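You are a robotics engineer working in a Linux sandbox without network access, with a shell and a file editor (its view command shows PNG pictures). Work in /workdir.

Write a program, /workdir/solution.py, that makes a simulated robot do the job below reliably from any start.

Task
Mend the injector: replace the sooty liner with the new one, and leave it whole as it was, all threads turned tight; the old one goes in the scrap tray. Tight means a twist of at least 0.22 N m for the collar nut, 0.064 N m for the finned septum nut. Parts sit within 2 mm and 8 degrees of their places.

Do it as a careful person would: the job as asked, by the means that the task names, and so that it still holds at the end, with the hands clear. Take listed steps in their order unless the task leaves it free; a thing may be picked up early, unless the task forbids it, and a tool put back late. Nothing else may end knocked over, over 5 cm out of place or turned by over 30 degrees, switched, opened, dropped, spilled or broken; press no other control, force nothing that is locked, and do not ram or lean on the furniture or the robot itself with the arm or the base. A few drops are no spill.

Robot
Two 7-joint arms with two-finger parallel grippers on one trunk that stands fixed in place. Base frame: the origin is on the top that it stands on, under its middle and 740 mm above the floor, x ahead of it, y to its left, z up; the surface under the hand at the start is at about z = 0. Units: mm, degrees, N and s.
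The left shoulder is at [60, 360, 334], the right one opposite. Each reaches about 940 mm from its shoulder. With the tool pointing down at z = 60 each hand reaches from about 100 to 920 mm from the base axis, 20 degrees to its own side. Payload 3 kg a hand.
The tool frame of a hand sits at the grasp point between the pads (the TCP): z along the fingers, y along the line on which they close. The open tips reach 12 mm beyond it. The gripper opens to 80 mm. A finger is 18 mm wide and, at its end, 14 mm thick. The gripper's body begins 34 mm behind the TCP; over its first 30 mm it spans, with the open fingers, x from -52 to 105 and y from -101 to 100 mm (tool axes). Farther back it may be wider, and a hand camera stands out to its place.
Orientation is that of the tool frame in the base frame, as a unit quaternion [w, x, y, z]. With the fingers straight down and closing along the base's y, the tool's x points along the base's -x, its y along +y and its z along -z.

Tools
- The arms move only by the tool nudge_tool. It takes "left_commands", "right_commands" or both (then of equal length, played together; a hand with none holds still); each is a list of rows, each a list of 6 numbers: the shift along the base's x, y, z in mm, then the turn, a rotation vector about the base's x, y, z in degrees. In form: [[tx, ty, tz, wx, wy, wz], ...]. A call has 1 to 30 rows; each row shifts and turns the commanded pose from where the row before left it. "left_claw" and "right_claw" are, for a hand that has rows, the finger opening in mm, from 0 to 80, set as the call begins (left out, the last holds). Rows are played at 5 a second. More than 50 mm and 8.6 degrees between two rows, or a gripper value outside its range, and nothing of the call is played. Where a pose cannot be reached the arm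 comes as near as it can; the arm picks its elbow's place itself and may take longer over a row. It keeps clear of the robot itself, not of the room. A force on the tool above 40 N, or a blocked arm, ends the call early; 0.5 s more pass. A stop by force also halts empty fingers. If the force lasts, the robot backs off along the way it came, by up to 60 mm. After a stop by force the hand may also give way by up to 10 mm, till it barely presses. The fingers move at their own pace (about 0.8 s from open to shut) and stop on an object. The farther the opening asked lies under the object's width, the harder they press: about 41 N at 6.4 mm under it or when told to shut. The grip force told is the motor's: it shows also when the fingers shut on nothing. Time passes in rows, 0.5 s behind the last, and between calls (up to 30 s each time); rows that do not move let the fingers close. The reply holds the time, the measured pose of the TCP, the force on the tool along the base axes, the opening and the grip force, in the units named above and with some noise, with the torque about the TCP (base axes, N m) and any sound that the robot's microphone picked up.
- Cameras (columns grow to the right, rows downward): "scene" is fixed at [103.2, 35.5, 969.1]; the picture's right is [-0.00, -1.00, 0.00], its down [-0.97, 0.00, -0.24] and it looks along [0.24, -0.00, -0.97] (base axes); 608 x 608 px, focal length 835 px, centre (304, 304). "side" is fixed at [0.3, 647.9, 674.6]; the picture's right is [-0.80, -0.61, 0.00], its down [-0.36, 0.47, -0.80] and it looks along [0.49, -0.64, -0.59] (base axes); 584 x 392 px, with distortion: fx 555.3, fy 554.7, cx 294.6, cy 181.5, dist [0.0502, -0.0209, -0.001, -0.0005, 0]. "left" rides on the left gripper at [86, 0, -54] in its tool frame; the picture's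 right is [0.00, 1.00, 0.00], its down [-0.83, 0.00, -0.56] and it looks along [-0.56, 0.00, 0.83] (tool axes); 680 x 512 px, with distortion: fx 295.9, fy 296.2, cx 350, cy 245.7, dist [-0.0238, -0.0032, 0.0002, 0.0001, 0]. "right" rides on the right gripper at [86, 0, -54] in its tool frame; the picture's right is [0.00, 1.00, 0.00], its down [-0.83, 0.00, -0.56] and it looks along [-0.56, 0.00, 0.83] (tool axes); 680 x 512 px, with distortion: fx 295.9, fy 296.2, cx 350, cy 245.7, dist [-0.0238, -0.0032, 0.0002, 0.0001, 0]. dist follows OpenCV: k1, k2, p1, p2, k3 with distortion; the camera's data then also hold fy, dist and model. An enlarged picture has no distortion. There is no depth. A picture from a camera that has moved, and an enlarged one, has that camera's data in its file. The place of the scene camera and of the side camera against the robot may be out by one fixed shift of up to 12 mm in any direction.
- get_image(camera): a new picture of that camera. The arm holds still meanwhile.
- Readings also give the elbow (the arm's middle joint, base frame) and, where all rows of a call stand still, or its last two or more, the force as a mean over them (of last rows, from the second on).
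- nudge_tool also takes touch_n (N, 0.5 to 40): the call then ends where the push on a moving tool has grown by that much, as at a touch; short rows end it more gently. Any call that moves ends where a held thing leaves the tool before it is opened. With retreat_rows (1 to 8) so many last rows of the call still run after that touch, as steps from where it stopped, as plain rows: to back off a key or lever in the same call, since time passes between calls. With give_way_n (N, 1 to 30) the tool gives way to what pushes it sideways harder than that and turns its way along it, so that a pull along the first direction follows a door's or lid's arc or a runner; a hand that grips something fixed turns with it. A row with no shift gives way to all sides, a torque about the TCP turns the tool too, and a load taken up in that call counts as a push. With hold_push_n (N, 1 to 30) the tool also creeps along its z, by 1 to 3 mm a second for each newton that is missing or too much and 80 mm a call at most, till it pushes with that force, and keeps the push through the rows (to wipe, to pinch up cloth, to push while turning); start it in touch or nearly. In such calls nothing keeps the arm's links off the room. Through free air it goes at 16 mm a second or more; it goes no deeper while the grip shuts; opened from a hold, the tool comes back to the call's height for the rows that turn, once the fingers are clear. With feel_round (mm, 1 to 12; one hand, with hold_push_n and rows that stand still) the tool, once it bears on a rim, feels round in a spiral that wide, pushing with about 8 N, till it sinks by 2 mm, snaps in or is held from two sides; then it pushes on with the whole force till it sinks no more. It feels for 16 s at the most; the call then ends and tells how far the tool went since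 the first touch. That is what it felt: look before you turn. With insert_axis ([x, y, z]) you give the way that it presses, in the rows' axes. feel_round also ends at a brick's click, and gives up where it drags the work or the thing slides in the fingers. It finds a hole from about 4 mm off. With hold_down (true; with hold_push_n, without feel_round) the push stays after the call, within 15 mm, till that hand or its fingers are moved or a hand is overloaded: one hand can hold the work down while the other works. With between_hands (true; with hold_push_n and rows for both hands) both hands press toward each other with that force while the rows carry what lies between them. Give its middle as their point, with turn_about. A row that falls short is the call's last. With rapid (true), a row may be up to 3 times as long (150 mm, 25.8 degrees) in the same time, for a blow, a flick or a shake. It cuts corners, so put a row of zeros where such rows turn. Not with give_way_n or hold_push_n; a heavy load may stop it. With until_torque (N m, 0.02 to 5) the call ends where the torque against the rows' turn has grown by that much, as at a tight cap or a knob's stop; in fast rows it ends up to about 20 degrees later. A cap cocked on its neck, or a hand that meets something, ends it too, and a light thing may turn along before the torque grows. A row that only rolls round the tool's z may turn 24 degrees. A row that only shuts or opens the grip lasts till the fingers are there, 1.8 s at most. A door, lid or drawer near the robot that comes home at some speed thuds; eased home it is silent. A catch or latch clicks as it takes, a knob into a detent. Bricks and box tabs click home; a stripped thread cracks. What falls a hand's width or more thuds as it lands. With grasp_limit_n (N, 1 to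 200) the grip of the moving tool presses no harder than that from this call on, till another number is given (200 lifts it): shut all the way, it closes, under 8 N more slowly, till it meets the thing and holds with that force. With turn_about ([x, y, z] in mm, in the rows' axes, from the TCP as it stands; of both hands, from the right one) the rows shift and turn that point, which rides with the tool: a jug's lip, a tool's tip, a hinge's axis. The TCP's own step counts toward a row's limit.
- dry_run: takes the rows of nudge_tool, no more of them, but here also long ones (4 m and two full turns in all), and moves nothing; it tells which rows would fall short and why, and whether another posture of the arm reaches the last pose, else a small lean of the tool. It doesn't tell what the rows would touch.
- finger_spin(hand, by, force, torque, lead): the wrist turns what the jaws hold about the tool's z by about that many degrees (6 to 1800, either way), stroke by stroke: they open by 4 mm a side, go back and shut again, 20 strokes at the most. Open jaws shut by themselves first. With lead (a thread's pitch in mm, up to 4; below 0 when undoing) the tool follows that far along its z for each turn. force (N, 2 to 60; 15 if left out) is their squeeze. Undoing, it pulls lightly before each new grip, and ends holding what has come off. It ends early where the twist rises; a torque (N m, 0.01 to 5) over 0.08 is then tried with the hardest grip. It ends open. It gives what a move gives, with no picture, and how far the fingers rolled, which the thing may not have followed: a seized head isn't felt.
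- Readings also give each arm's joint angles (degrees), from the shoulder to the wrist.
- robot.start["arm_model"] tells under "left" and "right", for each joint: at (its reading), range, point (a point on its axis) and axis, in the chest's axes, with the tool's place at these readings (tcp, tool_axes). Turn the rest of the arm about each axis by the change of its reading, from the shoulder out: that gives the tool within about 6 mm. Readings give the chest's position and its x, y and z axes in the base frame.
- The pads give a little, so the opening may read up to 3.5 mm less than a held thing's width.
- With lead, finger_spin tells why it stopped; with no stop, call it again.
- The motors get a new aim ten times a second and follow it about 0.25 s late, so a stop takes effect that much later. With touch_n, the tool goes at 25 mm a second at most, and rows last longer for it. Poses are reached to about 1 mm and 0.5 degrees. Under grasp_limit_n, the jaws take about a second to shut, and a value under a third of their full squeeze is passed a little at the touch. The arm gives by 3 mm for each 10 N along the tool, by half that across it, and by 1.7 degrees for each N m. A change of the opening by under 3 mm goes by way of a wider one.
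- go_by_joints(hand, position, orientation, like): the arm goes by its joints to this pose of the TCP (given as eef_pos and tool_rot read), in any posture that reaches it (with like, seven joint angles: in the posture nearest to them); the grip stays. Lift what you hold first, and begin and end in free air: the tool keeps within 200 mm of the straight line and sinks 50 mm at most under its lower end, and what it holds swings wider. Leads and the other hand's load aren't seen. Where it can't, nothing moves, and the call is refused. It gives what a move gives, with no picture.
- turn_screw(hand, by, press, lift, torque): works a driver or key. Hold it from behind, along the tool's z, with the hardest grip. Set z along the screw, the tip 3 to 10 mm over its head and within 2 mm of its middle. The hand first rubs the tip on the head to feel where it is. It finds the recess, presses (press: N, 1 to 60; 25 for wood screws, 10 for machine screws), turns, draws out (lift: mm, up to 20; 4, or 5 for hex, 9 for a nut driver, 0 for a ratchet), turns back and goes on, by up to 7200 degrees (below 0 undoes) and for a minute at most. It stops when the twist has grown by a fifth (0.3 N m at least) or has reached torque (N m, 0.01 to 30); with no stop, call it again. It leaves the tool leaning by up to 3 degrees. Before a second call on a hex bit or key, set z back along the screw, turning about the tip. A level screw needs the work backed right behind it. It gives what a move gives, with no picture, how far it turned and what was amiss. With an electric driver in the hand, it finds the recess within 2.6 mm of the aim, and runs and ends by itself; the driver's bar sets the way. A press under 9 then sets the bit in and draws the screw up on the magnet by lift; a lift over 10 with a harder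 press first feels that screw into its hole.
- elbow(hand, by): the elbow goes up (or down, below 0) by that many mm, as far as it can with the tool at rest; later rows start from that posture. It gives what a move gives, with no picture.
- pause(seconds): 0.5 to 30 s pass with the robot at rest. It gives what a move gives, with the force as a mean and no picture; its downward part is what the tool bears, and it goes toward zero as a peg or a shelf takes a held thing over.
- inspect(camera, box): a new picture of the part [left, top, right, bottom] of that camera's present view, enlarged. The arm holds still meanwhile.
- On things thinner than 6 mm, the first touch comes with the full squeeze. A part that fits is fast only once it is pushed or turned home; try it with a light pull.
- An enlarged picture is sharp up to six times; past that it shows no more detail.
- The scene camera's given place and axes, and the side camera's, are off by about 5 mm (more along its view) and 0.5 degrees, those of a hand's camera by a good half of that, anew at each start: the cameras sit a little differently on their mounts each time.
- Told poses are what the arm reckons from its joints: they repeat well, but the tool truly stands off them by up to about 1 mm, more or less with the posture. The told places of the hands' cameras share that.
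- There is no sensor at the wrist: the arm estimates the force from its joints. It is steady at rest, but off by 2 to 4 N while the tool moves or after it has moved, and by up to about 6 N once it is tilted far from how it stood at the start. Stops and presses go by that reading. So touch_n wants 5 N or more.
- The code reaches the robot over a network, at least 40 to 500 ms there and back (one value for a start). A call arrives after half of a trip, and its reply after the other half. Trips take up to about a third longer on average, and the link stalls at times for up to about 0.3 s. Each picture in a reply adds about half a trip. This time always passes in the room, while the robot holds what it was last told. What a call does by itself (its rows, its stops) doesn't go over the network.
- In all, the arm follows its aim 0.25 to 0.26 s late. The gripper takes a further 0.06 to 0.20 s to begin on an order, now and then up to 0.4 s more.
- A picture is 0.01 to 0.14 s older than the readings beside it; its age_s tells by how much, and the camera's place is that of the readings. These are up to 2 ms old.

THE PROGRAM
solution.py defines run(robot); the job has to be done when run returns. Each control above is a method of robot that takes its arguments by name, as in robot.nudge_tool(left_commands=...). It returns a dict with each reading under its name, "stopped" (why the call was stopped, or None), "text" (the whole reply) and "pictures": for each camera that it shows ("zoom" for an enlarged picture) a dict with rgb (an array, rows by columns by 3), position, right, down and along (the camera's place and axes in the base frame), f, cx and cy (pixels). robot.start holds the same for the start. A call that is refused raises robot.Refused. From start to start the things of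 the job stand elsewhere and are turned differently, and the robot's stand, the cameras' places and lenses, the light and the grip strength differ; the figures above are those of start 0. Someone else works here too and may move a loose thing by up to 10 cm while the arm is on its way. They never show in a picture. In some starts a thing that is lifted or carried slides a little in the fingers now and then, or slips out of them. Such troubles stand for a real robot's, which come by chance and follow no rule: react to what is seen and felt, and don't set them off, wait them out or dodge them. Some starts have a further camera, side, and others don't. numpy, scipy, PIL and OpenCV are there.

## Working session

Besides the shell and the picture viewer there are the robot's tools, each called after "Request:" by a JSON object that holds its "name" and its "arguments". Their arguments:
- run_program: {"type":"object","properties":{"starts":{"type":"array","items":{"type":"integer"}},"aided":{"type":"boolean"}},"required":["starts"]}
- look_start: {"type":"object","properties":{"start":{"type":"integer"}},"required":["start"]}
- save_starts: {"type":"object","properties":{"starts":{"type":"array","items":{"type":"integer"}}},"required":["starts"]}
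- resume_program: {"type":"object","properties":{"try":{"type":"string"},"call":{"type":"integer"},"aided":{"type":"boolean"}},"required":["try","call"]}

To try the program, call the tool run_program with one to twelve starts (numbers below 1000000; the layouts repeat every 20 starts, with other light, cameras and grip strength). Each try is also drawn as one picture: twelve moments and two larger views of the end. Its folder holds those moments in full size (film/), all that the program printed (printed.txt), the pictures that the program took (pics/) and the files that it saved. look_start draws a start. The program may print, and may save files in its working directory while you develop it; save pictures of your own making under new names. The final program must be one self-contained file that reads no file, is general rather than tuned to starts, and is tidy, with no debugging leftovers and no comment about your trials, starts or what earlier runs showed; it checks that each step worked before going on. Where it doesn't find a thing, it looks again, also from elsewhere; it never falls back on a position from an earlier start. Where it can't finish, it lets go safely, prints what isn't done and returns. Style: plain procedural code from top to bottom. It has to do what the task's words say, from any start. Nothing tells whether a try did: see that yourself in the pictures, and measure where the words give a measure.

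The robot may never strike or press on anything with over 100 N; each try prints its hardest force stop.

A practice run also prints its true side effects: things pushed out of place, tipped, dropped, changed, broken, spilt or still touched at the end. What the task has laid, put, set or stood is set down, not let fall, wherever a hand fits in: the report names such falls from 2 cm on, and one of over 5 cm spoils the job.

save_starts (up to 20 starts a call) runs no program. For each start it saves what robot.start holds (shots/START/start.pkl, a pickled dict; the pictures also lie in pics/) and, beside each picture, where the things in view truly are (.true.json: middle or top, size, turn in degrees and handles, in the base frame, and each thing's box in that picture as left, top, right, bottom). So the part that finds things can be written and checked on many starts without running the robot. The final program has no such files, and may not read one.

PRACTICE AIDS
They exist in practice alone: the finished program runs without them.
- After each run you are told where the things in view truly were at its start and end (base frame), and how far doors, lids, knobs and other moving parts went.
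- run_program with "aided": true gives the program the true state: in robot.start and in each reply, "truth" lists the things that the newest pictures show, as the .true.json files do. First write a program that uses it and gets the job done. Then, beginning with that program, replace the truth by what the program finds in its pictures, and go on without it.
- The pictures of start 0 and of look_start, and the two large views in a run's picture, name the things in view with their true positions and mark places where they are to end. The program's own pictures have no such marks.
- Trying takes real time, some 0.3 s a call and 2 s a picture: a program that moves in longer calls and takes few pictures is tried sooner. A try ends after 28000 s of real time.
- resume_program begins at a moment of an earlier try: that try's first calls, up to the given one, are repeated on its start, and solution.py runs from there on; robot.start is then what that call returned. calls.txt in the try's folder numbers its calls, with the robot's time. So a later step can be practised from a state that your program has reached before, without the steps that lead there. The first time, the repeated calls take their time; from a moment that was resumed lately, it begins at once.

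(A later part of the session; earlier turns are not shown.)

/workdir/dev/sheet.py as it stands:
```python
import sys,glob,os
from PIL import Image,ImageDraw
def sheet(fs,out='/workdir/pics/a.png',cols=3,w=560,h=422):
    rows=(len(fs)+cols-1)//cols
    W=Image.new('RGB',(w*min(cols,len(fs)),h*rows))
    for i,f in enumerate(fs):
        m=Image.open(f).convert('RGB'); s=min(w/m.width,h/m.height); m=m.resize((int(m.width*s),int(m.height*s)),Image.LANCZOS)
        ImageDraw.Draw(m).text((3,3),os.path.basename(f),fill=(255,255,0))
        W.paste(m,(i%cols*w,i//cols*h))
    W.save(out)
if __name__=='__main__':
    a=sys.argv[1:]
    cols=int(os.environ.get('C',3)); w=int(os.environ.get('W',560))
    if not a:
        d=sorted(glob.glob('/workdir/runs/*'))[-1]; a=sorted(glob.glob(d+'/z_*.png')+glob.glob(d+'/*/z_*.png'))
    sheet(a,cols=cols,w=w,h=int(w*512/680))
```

Request:
{"name": "run_program", "arguments": {"starts": [1,3,5,8,11,16], "aided": true}}

```text
start 1: the program ran to its end; ended at 51 s after 37 calls; force stops 0; side effects: inlet liner is still touched; picture: runs/011_start1/film.png
truly, at the start (base frame, mm): injector base middle [240.0, 44.0, 42.0], turned -70.0 degrees; liner middle [332.0, 220.0, 47.0], turned -88.0 degrees; collar nut middle [240.0, 44.0, 83.0], turned -70.0 degrees; finned septum nut middle [240.0, 44.0, 123.0], turned -70.0 degrees; heat guard middle [240.0, 44.0, 77.0], turned -70.0 degrees; scrap tray top [322.0, -175.0, 4.0], turned -122.0 degrees; purple glove carton middle [630.0, -335.0, 35.0], turned -96.0 degrees; injector leaflet middle [593.0, 50.0, 133.0], turned -101.0 degrees; green wipes box middle [630.0, 435.0, 40.0], turned -82.0 degrees; new liner stand middle [324.0, 220.0, 21.0], turned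 -88.0 degrees
truly, at the end (base frame, mm): injector base middle [240.0, 43.0, 42.0], turned -70.0 degrees; liner middle [240.0, 44.0, 188.0], turned -88.0 degrees; injector head middle [240.0, 43.0, 102.0], turned -70.0 degrees; collar nut middle [240.0, 43.0, 83.0], turned -70.0 degrees; finned septum nut middle [240.0, 43.0, 123.0], turned -70.0 degrees; heat guard middle [391.0, 0.0, 37.0], turned -70.0 degrees; scrap tray top [322.0, -175.0, 4.0], turned -122.0 degrees; new liner stand middle [324.0, 220.0, 21.0], turned -88.0 degrees; scrap tray middle [322.0, -175.0, 11.0], turned -122.0 degrees; injector leaflet middle [593.0, 50.0, 133.0], turned -101.0 degrees
, 0.0] j7=81.8 p=[389.6, 0.5, 63.4] yaw=-0.1 F=[-0.6, -1.2, 1.9] T=[-0.04, 0.06, 0.28] o=50.5 g=25.3 STOP:stopped in row 4 (right hand): the force on the tool changed by as much as was asked; the commanded  
nudge grip w=54 t=30.5 e=[-0.5, 0.5, -0.1] j7=81.8 p=[389.5, 0.5, 63.3] yaw=-0.1 F=[-0.5, -1.2, 0.9] T=[0.05, 0.04, 0.28] o=80.0 g=0.1  
nudge up w=55 t=31.7 e=[-1.0, 0.3, -0.3] j7=72.4 p=[389.0, 0.3, 134.7] yaw=-0.1 F=[0.8, -2.1, -0.1] T=[0.06, 0.32, 0.09] o=80.0 g=0.0  
TRUTH heat guard [391.0, 0.0, 37.0] y-70.0 t0 [0.0, 74.0]
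nudge up w=58 t=33.8 e=[-0.9, -0.2, -0.2] j7=61.6 p=[389.1, -0.2, 219.8] yaw=-0.1 F=[0.9, 1.5, 0.3] T=[-0.28, 0.18, 0.07] o=80.0 g=0.0  
nudge tray w=59 t=35.4 e=[-1.0, 0.1, -0.4] j7=66.1 p=[351.0, -174.9, 219.6] yaw=-0.0 F=[-0.2, -1.1, 2.7] T=[-0.11, 0.24, 0.17] o=80.0 g=0.1  
TRUTH scrap tray [322.0, -175.0, 11.0] y-122.0 t0 [0.0, 22.0]
nudge stand w=64 t=39.2 e=[-0.4, 0.4, -0.5] j7=85.3 p=[331.6, 220.4, 219.5] yaw=-0.0 F=[-1.0, -0.9, 0.6] T=[-0.01, 0.14, 0.15] o=24.0 g=0.0  
[18.1, 35.3, 54.4, 103.0, -33.1, 59.4, 85.3]
nudge stand w=67 t=41.4 e=[-0.1, 0.1, -0.2] j7=89.7 p=[331.9, 220.1, 119.8] yaw=-0.0 F=[1.7, 0.1, -0.9] T=[-0.01, 0.29, 0.11] o=24.0 g=0.0  
TRUTH liner [332.0, 220.0, 47.0] y-88.0 t0 [8.0, 87.0]; new liner stand [324.0, 220.0, 21.0] y-88.0 t0 [0.0, 42.0]
nudge down w=75 t=43.5 e=[-0.6, 0.3, -0.4] j7=90.8 p=[331.4, 220.3, 85.1] yaw=0.1 F=[0.6, 0.8, 1.0] T=[-0.19, 0.12, 0.21] o=24.0 g=0.0  
nudge grip w=77 t=45.9 e=[-0.4, -0.1, -0.5] j7=90.9 p=[331.6, 219.9, 85.0] yaw=0.1 F=[0.8, 0.0, 0.4] T=[-0.16, 0.2, 0.16] o=5.5 g=16.5  
nudge lift w=80 t=47.9 e=[0.2, -0.4, 0.2] j7=84.7 p=[332.2, 219.6, 225.7] yaw=-0.0 F=[0.3, -0.4, 0.0] T=[-0.18, 0.1, 0.14] o=5.5 g=16.3  
TRUTH liner [332.0, 220.0, 188.0] y-88.0 t0 [149.0, 227.0]; new liner stand [324.0, 220.0, 21.0] y-88.0 t0 [0.0, 42.0]
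nudge carry w=86 t=50.6 e=[0.3, 0.2, -0.1] j7=48.0 p=[240.3, 44.2, 225.9] yaw=-0.0 F=[1.9, -0.6, 1.1] T=[-0.13, 0.48, 0.15] o=5.5 g=15.9  
TRUTH injector base [240.0, 43.0, 42.0] y-70.0 t0 [0.0, 84.0]; liner [240.0, 44.0, 188.0] y-88.0 t0 [149.0, 227.0]; injector head [240.0, 43.0, 102.0] y-70.0 t0 [80.0, 124.0]; collar nut [240.0, 43.0, 83.0] y-70.0 t0 [74.0, 92.0]; finned septum nut [240.0, 43.0, 123.0] y-70.0 t0 [114.0, 131.0]; heat guard [391.0, 0.0, 37.0] y-70.0 t0 [0.0, 74.0]; new liner stand [324.0, 220.0, 21.0] y-88.0 t0 [0.0, 42.0]; scrap tray [322.0, -175.0, 11.0] y-122.0 t0 [0.0, 22.0]
WALL 1798038317.4362996 1798038405.709311

start 3: the program ran to its end; ended at 62 s after 37 calls; force stops 0; side effects: inlet liner is still touched; picture: runs/011_start3/film.png
truly, at the start (base frame, mm): injector base middle [334.0, 61.0, 42.0], turned -94.0 degrees; liner middle [229.0, 225.0, 47.0], turned -90.0 degrees; collar nut middle [334.0, 61.0, 83.0], turned -94.0 degrees; finned septum nut middle [334.0, 61.0, 123.0], turned -94.0 degrees; heat guard middle [334.0, 61.0, 77.0], turned -94.0 degrees; scrap tray top [239.0, -138.0, 4.0], turned -121.0 degrees; green wipes box middle [530.0, 435.0, 40.0], turned -82.0 degrees; purple glove carton middle [530.0, -335.0, 35.0], turned -96.0 degrees; injector leaflet middle [520.0, 3.0, 133.0], turned -86.0 degrees
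truly, at the end (base frame, mm): injector base middle [333.0, 60.0, 42.0], turned -94.0 degrees; liner middle [333.0, 61.0, 188.0], turned -90.0 degrees; injector head middle [333.0, 60.0, 102.0], turned -94.0 degrees; collar nut middle [333.0, 60.0, 83.0], turned -94.0 degrees; finned septum nut middle [333.0, 60.0, 123.0], turned -94.0 degrees; heat guard middle [180.0, 80.0, 37.0], turned -94.0 degrees; scrap tray top [239.0, -138.0, 4.0], turned -121.0 degrees; injector leaflet middle [520.0, 3.0, 133.0], turned -86.0 degrees; new liner stand middle [221.0, 224.0, 21.0], turned -90.0 degrees; scrap tray middle [239.0, -138.0, 11.0], turned -121.0 degrees; green wipes box middle [530.0, 435.0, 40.0], turned -82.0 degrees
truly, parts that move: white mailer right outer wall turns from 90 (shut) to 0 (open) degrees: -0 at the start, -0 to -0 on the way, -0 at the end; white mailer right wall top turns from 90 (shut) to 0 (open) degrees: 0 at the start, 0 to 0 on the way, 0 at the end; white mailer right inner wall turns from 90 (shut) to 0 (open) degrees: 0 at the start, 0 to 0 on the way, 0 at the end
8, 0.0] j7=50.4 p=[179.9, 80.8, 63.7] yaw=-0.0 F=[1.3, -0.6, 0.7] T=[0.05, 0.25, -0.19] o=50.5 g=21.7 STOP:stopped in row 4 (right hand): the force on the tool changed by as much as was asked; the commanded  
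nudge grip w=56 t=37.4 e=[-0.1, 0.8, -0.1] j7=50.3 p=[179.9, 80.8, 63.6] yaw=-0.0 F=[2.4, 0.8, -0.5] T=[-0.1, 0.33, -0.16] o=79.5 g=0.0  
nudge up w=57 t=38.8 e=[-0.3, -0.2, -0.6] j7=65.2 p=[179.7, 79.8, 134.4] yaw=-0.0 F=[1.1, 0.9, -0.1] T=[-0.12, 0.29, -0.15] o=79.5 g=0.0  
TRUTH heat guard [180.0, 80.0, 37.0] y-94.0 t0 [0.0, 74.0]
nudge up w=60 t=41.4 e=[0.0, -0.1, -0.2] j7=83.0 p=[180.0, 79.9, 219.8] yaw=-0.0 F=[3.4, 0.1, 0.6] T=[-0.11, 0.33, 0.03] o=79.5 g=0.1  
nudge tray w=63 t=43.3 e=[-0.5, 0.3, 0.3] j7=77.5 p=[268.5, -137.7, 220.3] yaw=-0.0 F=[1.8, 1.0, 0.1] T=[-0.25, 0.41, -0.13] o=79.5 g=0.0  
TRUTH scrap tray [239.0, -138.0, 11.0] y-121.0 t0 [0.0, 22.0]
nudge stand w=69 t=47.6 e=[-0.7, 0.2, -0.3] j7=61.2 p=[228.3, 225.2, 219.7] yaw=0.0 F=[1.8, 0.8, -1.5] T=[-0.23, 0.38, 0.0] o=23.5 g=0.1  
[113.4, 23.3, -42.4, 111.8, 19.4, 52.3, 61.2]
nudge stand w=74 t=50.9 e=[-0.2, 0.6, 0.3] j7=70.3 p=[228.8, 225.6, 120.3] yaw=0.0 F=[2.6, -0.6, 0.5] T=[0.02, 0.27, 0.01] o=23.5 g=0.1  
TRUTH liner [229.0, 225.0, 47.0] y-90.0 t0 [8.0, 87.0]; new liner stand [221.0, 224.0, 21.0] y-90.0 t0 [0.0, 42.0]
nudge down w=78 t=53.4 e=[0.2, 0.7, 0.0] j7=69.8 p=[229.2, 225.7, 85.5] yaw=0.0 F=[2.7, -0.9, 2.5] T=[-0.07, 0.39, 0.05] o=23.5 g=0.0  
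nudge grip w=82 t=56.2 e=[0.2, 0.6, 0.0] j7=69.8 p=[229.2, 225.6, 85.5] yaw=0.0 F=[1.1, -0.1, 1.9] T=[-0.22, 0.24, 0.04] o=5.5 g=14.7  
nudge lift w=86 t=58.3 e=[-0.5, 0.0, 0.1] j7=72.1 p=[228.5, 225.0, 225.6] yaw=0.0 F=[2.0, -0.1, -0.2] T=[0.08, 0.43, -0.05] o=5.5 g=13.6  
TRUTH liner [229.0, 225.0, 187.0] y-90.0 t0 [148.0, 227.0]; new liner stand [221.0, 224.0, 21.0] y-90.0 t0 [0.0, 42.0]
nudge carry w=91 t=61.4 e=[-0.3, 0.2, -0.2] j7=57.2 p=[333.7, 61.2, 225.8] yaw=0.0 F=[1.5, -1.3, -0.2] T=[0.09, 0.12, -0.09] o=5.5 g=15.0  
TRUTH injector base [333.0, 60.0, 42.0] y-94.0 t0 [0.0, 84.0]; liner [333.0, 61.0, 188.0] y-90.0 t0 [148.0, 227.0]; injector head [333.0, 60.0, 102.0] y-94.0 t0 [80.0, 124.0]; collar nut [333.0, 60.0, 83.0] y-94.0 t0 [74.0, 92.0]; finned septum nut [333.0, 60.0, 123.0] y-94.0 t0 [114.0, 131.0]; heat guard [180.0, 80.0, 37.0] y-94.0 t0 [0.0, 74.0]; new liner stand [221.0, 224.0, 21.0] y-90.0 t0 [0.0, 42.0]; scrap tray [239.0, -138.0, 11.0] y-121.0 t0 [0.0, 22.0]
WALL 1798038351.4791918 1798038444.2163196

start 5: the program crashed; ended at 46 s after 37 calls; force stops 0; side effects: inlet liner is still touched; picture: runs/011_start5/film.png
truly, at the start (base frame, mm): injector base middle [332.0, -74.0, 42.0], turned -49.0 degrees; liner middle [339.0, 118.0, 47.0], turned -74.0 degrees; collar nut middle [332.0, -74.0, 83.0], turned -49.0 degrees; finned septum nut middle [332.0, -74.0, 123.0], turned -49.0 degrees; heat guard middle [332.0, -74.0, 77.0], turned -49.0 degrees; scrap tray top [348.0, -262.0, 4.0], turned -103.0 degrees; injector leaflet middle [604.0, -18.0, 133.0], turned -86.0 degrees; purple glove carton middle [630.0, -435.0, 35.0], turned -96.0 degrees; green wipes box middle [630.0, 335.0, 40.0], turned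 -82.0 degrees; new liner stand middle [331.0, 116.0, 21.0], turned -74.0 degrees; scrap tray middle [348.0, -262.0, 11.0], turned -103.0 degrees
truly, at the end (base frame, mm): injector base middle [332.0, -74.0, 42.0], turned -49.0 degrees; liner middle [331.0, -74.0, 188.0], turned -79.0 degrees; injector head middle [332.0, -74.0, 102.0], turned -49.0 degrees; collar nut middle [332.0, -74.0, 83.0], turned -49.0 degrees; finned septum nut middle [332.0, -74.0, 123.0], turned -49.0 degrees; heat guard middle [190.0, -10.0, 37.0], turned -49.0 degrees; scrap tray top [348.0, -262.0, 4.0], turned -103.0 degrees; scrap tray middle [348.0, -262.0, 11.0], turned -103.0 degrees; new liner stand middle [331.0, 116.0, 21.0], turned -74.0 degrees; injector leaflet middle [604.0, -18.0, 133.0], turned -86.0 degrees; centrifuge stop key middle [502.0, 754.0, 166.0], slid to -0.0 (shut 0.0, open 2.0); centrifuge start key middle [502.0, 794.0, 166.0], slid to -0.0 (shut 0.0, open 2.0)
truly, parts that move: centrifuge stop key slides from 0 (shut) to 2 (open) mm: -0 at the start, -0 to -0 on the way, -0 at the end; centrifuge start key slides from 0 (shut) to 2 (open) mm: -0 at the start, -0 to -0 on the way, -0 at the end
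 -0.1] j7=70.2 p=[338.7, 117.6, 219.9] yaw=-0.2 F=[-0.3, -0.9, 0.1] T=[0.17, 0.1, 0.01] o=23.8 g=0.0  
[11.2, 14.0, 49.7, 124.2, -14.6, 47.9, 70.2]
nudge stand w=65 t=38.0 e=[-0.3, 0.0, 0.2] j7=79.9 p=[338.7, 118.0, 120.2] yaw=-0.1 F=[-0.9, 0.6, -0.1] T=[0.12, -0.14, -0.07] o=23.8 g=0.1  
TRUTH liner [339.0, 118.0, 47.0] y-74.0 t0 [8.0, 87.0]; new liner stand [331.0, 116.0, 21.0] y-74.0 t0 [0.0, 42.0]
nudge down w=72 t=39.8 e=[0.5, 0.1, -0.3] j7=82.7 p=[339.5, 118.1, 85.2] yaw=-0.1 F=[-0.3, -1.0, 0.0] T=[-0.08, -0.01, 0.05] o=23.8 g=0.0  
nudge grip w=75 t=42.0 e=[0.6, 0.0, -0.1] j7=82.6 p=[339.6, 118.0, 85.4] yaw=-0.1 F=[-0.1, -0.9, -0.4] T=[-0.09, 0.01, 0.02] o=5.6 g=15.3  
nudge lift w=78 t=43.9 e=[0.6, 0.4, -0.5] j7=70.1 p=[339.6, 118.4, 225.0] yaw=-0.1 F=[-0.4, -1.4, -0.9] T=[-0.02, 0.16, -0.2] o=5.6 g=15.7  
TRUTH liner [339.0, 119.0, 187.0] y-74.0 t0 [148.0, 226.0]; new liner stand [331.0, 116.0, 21.0] y-74.0 t0 [0.0, 42.0]
nudge carry w=83 t=46.1 e=[-0.2, -0.7, 0.3] j7=31.2 p=[331.8, -74.7, 226.3] yaw=-0.2 F=[-0.6, -0.6, 0.0] T=[0.0, 0.11, 0.09] o=5.9 g=15.5  
Traceback (most recent call last):
  File "solution.py", line 133, in run
    move(h,c+[0,0,226],tag='carry'); log('heldliner',zoom(h,pos(h)+[0,0,-40],46,'heldliner2')); truth(True)
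                                                                                                ~~~~~^^^^^^
  File "solution.py", line 72, in truth
    if show: print('TRUTH','; '.join(f"{n} {t['centre']} y{t['yaw']} t{t['tilt']} {t['foot_top_z']}" for n,t in T.items() if (any(k in n for k in show.split(',')) if isinstance(show,str) else not any(k in n for k in('leaflet','glove','wipes')))))
                           ~~~~~~~~~^^^^^^^^^^^^^^^^^^^^^^^^^^^^^^^^^^^^^^^^^^^^^^^^^^^^^^^^^^^^^^^^^^^^^^^^^^^^^^^^^^^^^^^^^^^^^^^^^^^^^^^^^^^^^^^^^^^^^^^^^^^^^^^^^^^^^^^^^^^^^^^^^^^^^^^^^^^^^^^^^^^^^^^^^^^^^^^^^^^^^^^^^^^^^^^^^^^^^^^^^^^^^^^^^
  File "solution.py", line 72, in <genexpr>
    if show: print('TRUTH','; '.join(f"{n} {t['centre']} y{t['yaw']} t{t['tilt']} {t['foot_top_z']}" for n,t in T.items() if (any(k in n for k in show.split(',')) if isinstance(show,str) else not any(k in n for k in('leaflet','glove','wipes')))))
                                                           ~^^^^^^^
KeyError: 'yaw'

start 8: the program ran to its end; ended at 56 s after 37 calls; force stops 0; side effects: inlet liner is still touched; picture: runs/011_start8/film.png
truly, at the start (base frame, mm): injector base middle [284.0, 65.0, 42.0], turned -150.0 degrees; liner middle [353.0, 262.0, 47.0], turned -63.0 degrees; collar nut middle [284.0, 65.0, 83.0], turned -150.0 degrees; finned septum nut middle [284.0, 65.0, 123.0], turned -150.0 degrees; heat guard middle [284.0, 65.0, 77.0], turned -150.0 degrees; scrap tray top [345.0, -124.0, 4.0], turned -109.0 degrees; green wipes box middle [630.0, 485.0, 40.0], turned -82.0 degrees; injector leaflet middle [621.0, 173.0, 133.0], turned -90.0 degrees; purple glove carton middle [630.0, -285.0, 35.0], turned -96.0 degrees; new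 liner stand middle [346.0, 259.0, 21.0], turned -63.0 degrees; scrap tray middle [345.0, -124.0, 11.0], turned -109.0 degrees
truly, at the end (base frame, mm): injector base middle [284.0, 65.0, 42.0], turned -150.0 degrees; liner middle [283.0, 66.0, 188.0], turned -63.0 degrees; injector head middle [284.0, 65.0, 102.0], turned -150.0 degrees; collar nut middle [284.0, 65.0, 83.0], turned -150.0 degrees; finned septum nut middle [284.0, 65.0, 123.0], turned -150.0 degrees; heat guard middle [420.0, -10.0, 37.0], turned -150.0 degrees; scrap tray top [345.0, -124.0, 4.0], turned -109.0 degrees; scrap tray middle [345.0, -124.0, 11.0], turned -109.0 degrees; new liner stand middle [346.0, 259.0, 21.0], turned -63.0 degrees; injector leaflet middle [621.0, 173.0, 133.0], turned -90.0 degrees
19.2, -9.9, 63.7] yaw=-0.1 F=[-2.0, -0.4, 1.2] T=[0.14, -0.19, -0.03] o=50.3 g=24.7 STOP:stopped in row 4 (right hand): the force on the tool changed by as much as was asked; the commanded  
nudge grip w=56 t=33.9 e=[-0.8, 0.1, -0.1] j7=12.5 p=[419.2, -9.9, 63.6] yaw=-0.1 F=[-1.9, -0.2, 0.6] T=[0.18, -0.13, 0.0] o=79.9 g=0.1  
nudge up w=58 t=35.3 e=[-0.6, 0.5, 0.2] j7=22.1 p=[419.4, -9.5, 135.2] yaw=-0.1 F=[-2.0, 0.1, -0.1] T=[0.05, -0.28, -0.21] o=79.9 g=0.0  
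TRUTH heat guard [420.0, -10.0, 37.0] y-150.0 t0 [0.0, 74.0]
nudge up w=61 t=37.6 e=[-0.7, 0.6, -0.7] j7=36.6 p=[419.3, -9.4, 219.3] yaw=0.0 F=[-0.2, -0.8, -2.4] T=[0.13, -0.1, -0.07] o=79.9 g=0.0  
nudge tray w=63 t=39.2 e=[-0.5, 0.5, 0.0] j7=7.0 p=[374.5, -123.5, 220.0] yaw=-0.0 F=[1.8, 1.0, -0.1] T=[-0.13, 0.07, 0.0] o=79.9 g=0.1  
TRUTH scrap tray [345.0, -124.0, 11.0] y-109.0 t0 [0.0, 22.0]
nudge stand w=68 t=43.3 e=[-0.4, -0.3, -0.2] j7=40.3 p=[352.6, 261.7, 219.8] yaw=-0.2 F=[0.9, 0.1, -0.9] T=[0.07, 0.07, -0.06] o=23.7 g=0.1  
[110.7, 49.6, -61.9, 89.5, 46.1, 69.3, 40.3]
nudge stand w=75 t=45.6 e=[0.6, 0.0, 0.4] j7=37.7 p=[353.6, 262.0, 120.4] yaw=-0.3 F=[-1.7, -0.2, 1.1] T=[-0.02, -0.2, 0.02] o=23.7 g=0.1  
TRUTH liner [353.0, 262.0, 47.0] y-63.0 t0 [8.0, 87.0]; new liner stand [346.0, 259.0, 21.0] y-63.0 t0 [0.0, 42.0]
nudge down w=79 t=47.9 e=[-0.4, 0.2, 0.5] j7=37.3 p=[352.6, 262.2, 86.0] yaw=-0.2 F=[-0.5, -0.7, 0.2] T=[0.1, -0.05, 0.0] o=23.7 g=0.0  
nudge grip w=81 t=50.4 e=[-0.4, 0.2, 0.1] j7=37.3 p=[352.6, 262.2, 85.6] yaw=-0.2 F=[-0.3, -0.6, 0.0] T=[0.09, -0.18, 0.09] o=5.9 g=15.8  
nudge lift w=85 t=52.4 e=[-0.3, -0.1, -0.3] j7=41.2 p=[352.7, 261.9, 225.2] yaw=-0.2 F=[-1.5, -1.1, -1.1] T=[0.3, -0.21, -0.1] o=5.9 g=16.5  
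TRUTH liner [353.0, 262.0, 187.0] y-63.0 t0 [148.0, 226.0]; new liner stand [346.0, 259.0, 21.0] y-63.0 t0 [0.0, 42.0]
nudge carry w=91 t=55.3 e=[-0.8, 0.3, -0.6] j7=35.5 p=[283.2, 65.3, 225.4] yaw=-0.1 F=[0.0, -0.5, -0.2] T=[0.13, 0.03, -0.11] o=5.9 g=16.5  
TRUTH injector base [284.0, 65.0, 42.0] y-150.0 t0 [0.0, 84.0]; liner [284.0, 65.0, 188.0] y-63.0 t0 [148.0, 227.0]; injector head [284.0, 65.0, 102.0] y-150.0 t0 [80.0, 124.0]; collar nut [284.0, 65.0, 83.0] y-150.0 t0 [74.0, 92.0]; finned septum nut [284.0, 65.0, 123.0] y-150.0 t0 [114.0, 131.0]; heat guard [420.0, -10.0, 37.0] y-150.0 t0 [0.0, 74.0]; scrap tray [345.0, -124.0, 11.0] y-109.0 t0 [0.0, 22.0]; new liner stand [346.0, 259.0, 21.0] y-63.0 t0 [0.0, 42.0]
WALL 1798038317.411005 1798038410.5068738

start 11: the program ran to its end; ended at 54 s after 37 calls; force stops 0; side effects: inlet liner is still touched; picture: runs/011_start11/film.png
truly, at the start (base frame, mm): injector base middle [198.0, -42.0, 42.0], turned -123.0 degrees; liner middle [234.0, 130.0, 47.0], turned -91.0 degrees; collar nut middle [198.0, -42.0, 83.0], turned -123.0 degrees; finned septum nut middle [198.0, -42.0, 123.0], turned -123.0 degrees; heat guard middle [198.0, -42.0, 77.0], turned -123.0 degrees; scrap tray top [234.0, -248.0, 4.0], turned -79.0 degrees; injector leaflet middle [502.0, -107.0, 133.0], turned -84.0 degrees; purple glove carton middle [530.0, -435.0, 35.0], turned -96.0 degrees; scrap tray middle [234.0, -248.0, 11.0], turned -79.0 degrees
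truly, at the end (base frame, mm): injector base middle [198.0, -42.0, 42.0], turned -123.0 degrees; liner middle [198.0, -43.0, 186.0], turned -91.0 degrees; injector head middle [198.0, -42.0, 102.0], turned -123.0 degrees; collar nut middle [198.0, -42.0, 83.0], turned -123.0 degrees; finned septum nut middle [198.0, -42.0, 123.0], turned -123.0 degrees; heat guard middle [330.0, 40.0, 37.0], turned -123.0 degrees; scrap tray top [234.0, -248.0, 4.0], turned -79.0 degrees; new liner stand middle [225.0, 130.0, 21.0], turned -91.0 degrees; scrap tray middle [234.0, -248.0, 11.0], turned -79.0 degrees; injector leaflet middle [502.0, -107.0, 133.0], turned -84.0 degrees; green wipes box middle [530.0, 335.0, 40.0], turned -82.0 degrees
ool changed by as much as was asked; the commanded  
nudge grip w=51 t=30.2 e=[-0.4, -0.1, 0.0] j7=79.4 p=[329.6, 39.9, 62.9] yaw=0.1 F=[-0.5, -0.4, -0.9] T=[0.05, 0.1, 0.24] o=79.9 g=0.0  
nudge up w=52 t=31.4 e=[-0.1, -0.4, -0.3] j7=68.2 p=[329.9, 39.6, 134.7] yaw=-0.0 F=[-0.3, 1.1, 0.2] T=[-0.17, 0.11, 0.02] o=79.9 g=0.0  
TRUTH heat guard [330.0, 40.0, 37.0] y-123.0 t0 [0.0, 74.0]
nudge up w=55 t=33.4 e=[-0.9, 0.1, 0.3] j7=53.6 p=[329.1, 40.1, 220.3] yaw=0.1 F=[-0.3, 0.9, 0.4] T=[-0.1, 0.06, 0.03] o=79.9 g=0.1  
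nudge tray w=57 t=36.1 e=[1.9, 0.7, 1.0] j7=-21.9 p=[265.9, -247.3, 221.0] yaw=0.2 F=[-0.5, 0.3, 0.0] T=[-0.13, 0.13, 0.14] o=79.9 g=0.1  
TRUTH scrap tray [234.0, -248.0, 11.0] y-79.0 t0 [0.0, 22.0]
nudge stand w=61 t=38.5 e=[0.0, 0.0, 0.0] j7=6.9 p=[248.6, -55.5, 219.8] yaw=-0.0 F=[-0.3, -0.2, 0.7] T=[0.06, 0.02, 0.08] o=38.1 g=0.1  ["right hand out of reach, approached as far as the arm can: row 5 (row 5: the arm would meet the robot's body; short by 44.0 mm and 0.0 degrees)"]
[-17.8, -82.1, 73.4, 154.1, 71.5, 90.0, 6.9]
nudge stand w=68 t=43.7 e=[-0.1, -0.5, 0.9] j7=85.4 p=[233.9, 129.5, 120.9] yaw=-0.1 F=[0.3, -0.2, 0.0] T=[0.03, 0.01, 0.05] o=23.7 g=0.1  
TRUTH liner [234.0, 130.0, 47.0] y-91.0 t0 [8.0, 87.0]; new liner stand [226.0, 130.0, 21.0] y-91.0 t0 [0.0, 42.0]
nudge down w=72 t=45.8 e=[0.4, -0.7, 0.8] j7=88.9 p=[234.4, 129.3, 86.3] yaw=-0.1 F=[0.6, 1.3, -0.4] T=[-0.15, 0.22, 0.13] o=23.7 g=0.1  
nudge grip w=75 t=48.8 e=[0.4, -0.8, 0.8] j7=88.9 p=[234.4, 129.2, 86.3] yaw=-0.1 F=[0.7, 1.0, -0.5] T=[-0.11, 0.25, 0.16] o=5.5 g=16.7  
nudge lift w=80 t=51.5 e=[0.6, -0.6, -0.2] j7=73.5 p=[234.6, 129.4, 225.3] yaw=-0.0 F=[-0.1, 0.8, 0.6] T=[-0.16, 0.12, 0.14] o=5.5 g=17.0  
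TRUTH liner [234.0, 129.0, 186.0] y-91.0 t0 [147.0, 226.0]; new liner stand [225.0, 130.0, 21.0] y-91.0 t0 [0.0, 42.0]
nudge carry w=85 t=54.0 e=[0.6, -0.6, -0.8] j7=49.8 p=[198.6, -42.6, 225.2] yaw=-0.0 F=[0.6, 0.7, -0.1] T=[-0.06, 0.27, 0.09] o=5.5 g=16.4  
TRUTH injector base [198.0, -42.0, 42.0] y-123.0 t0 [0.0, 84.0]; liner [198.0, -43.0, 186.0] y-91.0 t0 [147.0, 226.0]; injector head [198.0, -42.0, 102.0] y-123.0 t0 [80.0, 124.0]; collar nut [198.0, -42.0, 83.0] y-123.0 t0 [74.0, 92.0]; finned septum nut [198.0, -42.0, 123.0] y-123.0 t0 [114.0, 131.0]; heat guard [330.0, 40.0, 37.0] y-123.0 t0 [0.0, 74.0]; new liner stand [225.0, 130.0, 21.0] y-91.0 t0 [0.0, 42.0]; scrap tray [234.0, -248.0, 11.0] y-79.0 t0 [0.0, 22.0]
WALL 1798038349.401695 1798038437.0870087

start 16: the program ran to its end; ended at 54 s after 37 calls; force stops 0; side effects: none; picture: runs/011_start16/film.png
truly, at the start (base frame, mm): injector base middle [181.0, 70.0, 42.0], turned -95.0 degrees; liner middle [148.0, 222.0, 47.0], turned -103.0 degrees; collar nut middle [181.0, 70.0, 83.0], turned -95.0 degrees; finned septum nut middle [181.0, 70.0, 123.0], turned -95.0 degrees; heat guard middle [181.0, 70.0, 77.0], turned -95.0 degrees; scrap tray top [127.0, -110.0, 4.0], turned -88.0 degrees; green wipes box middle [430.0, 435.0, 40.0], turned -82.0 degrees; injector leaflet middle [405.0, 26.0, 133.0], turned -94.0 degrees
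truly, at the end (base frame, mm): injector base middle [181.0, 70.0, 42.0], turned -95.0 degrees; liner middle [148.0, 222.0, 47.0], turned -103.0 degrees; injector head middle [181.0, 70.0, 102.0], turned -95.0 degrees; collar nut middle [181.0, 70.0, 83.0], turned -95.0 degrees; finned septum nut middle [181.0, 70.0, 123.0], turned -95.0 degrees; heat guard middle [249.0, -69.0, 37.0], turned -96.0 degrees; scrap tray top [127.0, -110.0, 4.0], turned -88.0 degrees; injector leaflet middle [405.0, 26.0, 133.0], turned -94.0 degrees; new liner stand middle [140.0, 224.0, 21.0], turned -103.0 degrees; scrap tray middle [127.0, -110.0, 11.0], turned -88.0 degrees; green wipes box middle [430.0, 435.0, 40.0], turned -82.0 degrees
 0.1] j7=30.4 p=[250.2, -70.0, 220.1] yaw=0.2 F=[2.3, -0.3, 0.1] T=[0.27, 0.27, -0.1] o=79.9 g=0.0  
nudge tray w=64 t=40.3 e=[0.9, 0.5, -0.2] j7=37.7 p=[157.9, -109.5, 219.8] yaw=0.2 F=[0.9, -2.0, 0.2] T=[0.39, -0.05, 0.01] o=79.9 g=0.1  
TRUTH scrap tray [127.0, -110.0, 11.0] y-88.0 t0 [0.0, 22.0]
nudge stand w=68 t=43.4 e=[0.0, 0.0, 0.0] j7=57.1 p=[148.9, 207.8, 219.8] yaw=-0.0 F=[0.8, 0.3, 1.2] T=[-0.1, 0.02, -0.09] o=24.0 g=0.1  ['right hand out of reach, approached as far as the arm can: row 7 (row 7: the arm would meet the other arm; short by 15.0 mm and 0.0 degrees)']
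[-34.9, -31.4, 110.9, 117.8, 35.8, 56.3, 57.1]
nudge stand w=75 t=45.7 e=[0.0, 0.0, 0.0] j7=66.1 p=[147.8, 210.2, 197.9] yaw=-0.0 F=[-0.4, -0.6, 1.2] T=[0.1, -0.05, -0.05] o=24.0 g=0.0  ['right hand out of reach, approached as far as the arm can: row 1 (row 1: the arm would meet the other arm; short by 11.0 mm and 0.0 degrees)']
TRUTH liner [148.0, 222.0, 47.0] y-103.0 t0 [8.0, 87.0]; new liner stand [140.0, 224.0, 21.0] y-103.0 t0 [0.0, 42.0]
nudge down w=79 t=47.7 e=[0.0, 0.0, 0.0] j7=65.8 p=[148.4, 211.0, 196.7] yaw=-0.0 F=[-1.5, -1.7, 0.7] T=[0.19, -0.29, 0.0] o=24.0 g=0.0  ['right hand out of reach, approached as far as the arm can: row 1 (row 1: the arm would meet the other arm; short by 13.0 mm and 0.0 degrees)']
nudge grip w=81 t=49.6 e=[-0.1, 0.0, -0.1] j7=65.8 p=[148.3, 211.0, 196.6] yaw=-0.0 F=[-1.0, -1.7, 0.1] T=[0.28, -0.19, 0.05] o=0.0 g=0.0  
nudge lift w=82 t=50.9 e=[0.0, 0.0, 0.0] j7=67.5 p=[148.7, 210.2, 221.8] yaw=-0.0 F=[0.3, -1.0, 0.4] T=[0.17, -0.03, -0.18] o=0.0 g=0.0  ['right hand out of reach, approached as far as the arm can: row 2 (row 2: the arm would meet the other arm; short by 22.0 mm and 0.0 degrees)']
TRUTH liner [148.0, 222.0, 47.0] y-103.0 t0 [8.0, 87.0]; new liner stand [140.0, 224.0, 21.0] y-103.0 t0 [0.0, 42.0]
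nudge carry w=86 t=53.2 e=[-0.6, 0.8, -0.9] j7=87.1 p=[180.4, 70.8, 225.1] yaw=-0.0 F=[-2.1, -1.6, -0.1] T=[0.13, -0.3, 0.09] o=0.0 g=0.0  
TRUTH injector base [181.0, 70.0, 42.0] y-95.0 t0 [0.0, 84.0]; liner [148.0, 222.0, 47.0] y-103.0 t0 [8.0, 87.0]; injector head [181.0, 70.0, 102.0] y-95.0 t0 [80.0, 124.0]; collar nut [181.0, 70.0, 83.0] y-95.0 t0 [74.0, 92.0]; finned septum nut [181.0, 70.0, 123.0] y-95.0 t0 [114.0, 131.0]; heat guard [249.0, -69.0, 37.0] y-96.0 t0 [0.0, 74.0]; new liner stand [140.0, 224.0, 21.0] y-103.0 t0 [0.0, 42.0]; scrap tray [127.0, -110.0, 11.0] y-88.0 t0 [0.0, 22.0]
WALL 1798038317.5622916 1798038405.3495257
```

```bash
cd /workdir; grep -H "WALL\|MOVED\|reach\|heard\|spot" runs/01[1-6]*/printed.txt | cut -c1-330
```

```text
runs/011_start1/printed.txt:nudge grip w=33 t=21.0 e=[-0.6, -0.2, -0.4] j7=90.3 p=[239.4, 43.8, 103.6] yaw=-0.2 F=[0.3, -0.3, -0.3] T=[-0.11, 0.11, 0.13] o=50.5 g=25.1  ['heard: pop']
runs/011_start1/printed.txt:spot (np.float64(7.183990788132347), array([390.,   0.,   0.]), np.float64(16.32018423735306))
runs/011_start1/printed.txt:WALL 1798038317.4362996 1798038405.709311
runs/011_start11/printed.txt:nudge lift w=34 t=22.7 e=[-0.7, -0.7, -0.2] j7=44.7 p=[197.3, -42.7, 211.8] yaw=-0.0 F=[-0.7, 1.1, -0.8] T=[-0.01, 0.07, 0.06] o=50.3 g=22.5  ['heard: pop']
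runs/011_start11/printed.txt:spot (np.float64(7.230186617427675), array([330.,  40.,   0.]), np.float64(15.396267651446493))
runs/011_start11/printed.txt:nudge stand w=61 t=38.5 e=[0.0, 0.0, 0.0] j7=6.9 p=[248.6, -55.5, 219.8] yaw=-0.0 F=[-0.3, -0.2, 0.7] T=[0.06, 0.02, 0.08] o=38.1 g=0.1  ["right hand out of reach, approached as far as the arm can: row 5 (row 5: the arm would meet the robot's body; short by 44.0 mm and 0.0 degrees)"]
runs/011_start11/printed.txt:WALL 1798038349.401695 1798038437.0870087
runs/011_start16/printed.txt:nudge grip w=35 t=24.3 e=[0.6, 0.6, -0.4] j7=47.7 p=[181.6, 70.6, 103.6] yaw=0.1 F=[0.3, -0.8, 1.7] T=[0.1, -0.09, -0.02] o=50.5 g=22.9  ['heard: pop']
runs/011_start16/printed.txt:spot (np.float64(6.195994618146397), array([250., -70.,   0.]), 14.0)
runs/011_start16/printed.txt:nudge stand w=68 t=43.4 e=[0.0, 0.0, 0.0] j7=57.1 p=[148.9, 207.8, 219.8] yaw=-0.0 F=[0.8, 0.3, 1.2] T=[-0.1, 0.02, -0.09] o=24.0 g=0.1  ['right hand out of reach, approached as far as the arm can: row 7 (row 7: the arm would meet the other arm; short by 15.0 mm and 0.0 degrees)']
runs/011_start16/printed.txt:nudge stand w=75 t=45.7 e=[0.0, 0.0, 0.0] j7=66.1 p=[147.8, 210.2, 197.9] yaw=-0.0 F=[-0.4, -0.6, 1.2] T=[0.1, -0.05, -0.05] o=24.0 g=0.0  ['right hand out of reach, approached as far as the arm can: row 1 (row 1: the arm would meet the other arm; short by 11.0 mm and 0.0 degrees)']
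runs/011_start16/printed.txt:nudge down w=79 t=47.7 e=[0.0, 0.0, 0.0] j7=65.8 p=[148.4, 211.0, 196.7] yaw=-0.0 F=[-1.5, -1.7, 0.7] T=[0.19, -0.29, 0.0] o=24.0 g=0.0  ['right hand out of reach, approached as far as the arm can: row 1 (row 1: the arm would meet the other arm; short by 13.0 mm and 0.0 degrees)']
runs/011_start16/printed.txt:nudge lift w=82 t=50.9 e=[0.0, 0.0, 0.0] j7=67.5 p=[148.7, 210.2, 221.8] yaw=-0.0 F=[0.3, -1.0, 0.4] T=[0.17, -0.03, -0.18] o=0.0 g=0.0  ['right hand out of reach, approached as far as the arm can: row 2 (row 2: the arm would meet the other arm; short by 22.0 mm and 0.0 degrees)']
runs/011_start16/printed.txt:WALL 1798038317.5622916 1798038405.3495257
runs/011_start3/printed.txt:nudge grip w=33 t=25.9 e=[-0.2, -0.3, -0.4] j7=29.8 p=[333.8, 60.7, 103.6] yaw=-0.0 F=[2.7, -0.7, 0.6] T=[0.04, 0.13, 0.03] o=50.5 g=21.7  ['heard: pop']
runs/011_start3/printed.txt:spot (np.float64(7.241617436604457), array([180.,  80.,   0.]), np.float64(15.167651267910855))
runs/011_start3/printed.txt:WALL 1798038351.4791918 1798038444.2163196
runs/011_start5/printed.txt:nudge lift w=36 t=21.0 e=[-0.3, 0.0, -0.1] j7=31.3 p=[331.7, -74.0, 211.9] yaw=-0.0 F=[-0.2, -0.1, -2.4] T=[-0.04, -0.01, 0.06] o=49.8 g=23.1  ['heard: pop']
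runs/011_start5/printed.txt:spot (np.float64(7.212189011024985), array([190., -10.,   0.]), np.float64(15.756219779500299))
runs/011_start8/printed.txt:nudge grip w=36 t=23.8 e=[-0.6, 0.1, -0.1] j7=35.2 p=[283.4, 65.1, 103.9] yaw=-0.1 F=[0.1, -1.0, -0.4] T=[0.22, -0.09, -0.04] o=50.3 g=25.1  ['heard: pop']
runs/011_start8/printed.txt:spot (np.float64(7.2345315659646126), array([420., -10.,   0.]), np.float64(15.309368680707735))
runs/011_start8/printed.txt:WALL 1798038317.411005 1798038410.5068738
```

```bash
cd /workdir
python3 - <<'E'
import sys; sys.path.insert(0,'dev')
from sheet import sheet
fs=[]
for s in (3,5,8,16):
    for n in('over','nut1','heldguard2','guardfull','liner','heldliner2'): fs.append(f'runs/011_start{s}/z_{n}.png')
sheet(fs,cols=6,w=330,h=250)
import pickle
for s in (1,3,5,8,11):
    L=pickle.load(open(f'runs/011_start{s}/log.pkl','rb'))
    for e in L:
        if e['name'].startswith('held'):
            T=e['truth']; T=T['things'] if isinstance(T,dict) else T
            t=[t for t in T if t['name']==('liner' if 'liner' in e['name'] else 'heat guard')][0]
            print(s,e['name'],e['pos'],t['centre'],t['yaw'],t['tilt'],t['size'])
E
```

```text
1 heldguard [239.1  44.1 212. ] [240.0, 44.0, 185.0] -70.0 0 [51.0, 50.0, 74.0]
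1 heldguard [389.5   0.4  76.5] [390.0, 1.0, 50.0] -70.0 0 [51.0, 50.0, 74.0]
1 heldliner [332.2 219.6 225.7] [332.0, 220.0, 188.0] -88.0 0 [10.0, 10.0, 78.0]
1 heldliner [240.3  44.2 225.9] [240.0, 44.0, 188.0] -88.0 0 [10.0, 10.0, 78.0]
3 heldguard [333.6  61.2 212.1] [333.0, 61.0, 186.0] -94.0 0 [51.0, 50.0, 74.0]
3 heldguard [180.6  80.3  76. ] [180.0, 80.0, 49.0] -94.0 0 [51.0, 50.0, 74.0]
3 heldliner [228.5 225.  225.6] [229.0, 225.0, 187.0] -90.0 0 [10.0, 10.0, 78.0]
3 heldliner [333.7  61.2 225.8] [333.0, 61.0, 188.0] -90.0 0 [10.0, 10.0, 78.0]
5 heldguard [331.7 -74.  211.9] [331.0, -74.0, 185.0] -49.0 0 [51.0, 50.0, 74.0]
5 heldguard [189.9 -10.3  75.7] [190.0, -10.0, 49.0] -49.0 0 [51.0, 50.0, 74.0]
5 heldliner [339.6 118.4 225. ] [339.0, 119.0, 187.0] -74.0 0 [10.0, 10.0, 78.0]
5 heldliner [331.8 -74.7 226.3] [331.0, -75.0, 188.0] -79.0 0 [10.0, 10.0, 78.0]
8 heldguard [283.7  65.5 212.5] [284.0, 66.0, 186.0] -150.0 0 [51.0, 50.0, 74.0]
8 heldguard [419.4 -10.4  75.6] [420.0, -11.0, 49.0] -150.0 0 [51.0, 50.0, 74.0]
8 heldliner [352.7 261.9 225.2] [353.0, 262.0, 187.0] -63.0 0 [10.0, 10.0, 78.0]
8 heldliner [283.2  65.3 225.4] [284.0, 65.0, 188.0] -63.0 0 [10.0, 10.0, 78.0]
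11 heldguard [197.3 -42.7 211.8] [198.0, -43.0, 185.0] -123.0 0 [51.0, 50.0, 74.0]
11 heldguard [329.6  39.5  75.8] [330.0, 39.0, 50.0] -123.0 0 [51.0, 50.0, 74.0]
11 heldliner [234.6 129.4 225.3] [234.0, 129.0, 186.0] -91.0 0 [10.0, 10.0, 78.0]
11 heldliner [198.6 -42.6 225.2] [198.0, -43.0, 186.0] -91.0 0 [10.0, 10.0, 78.0]
```

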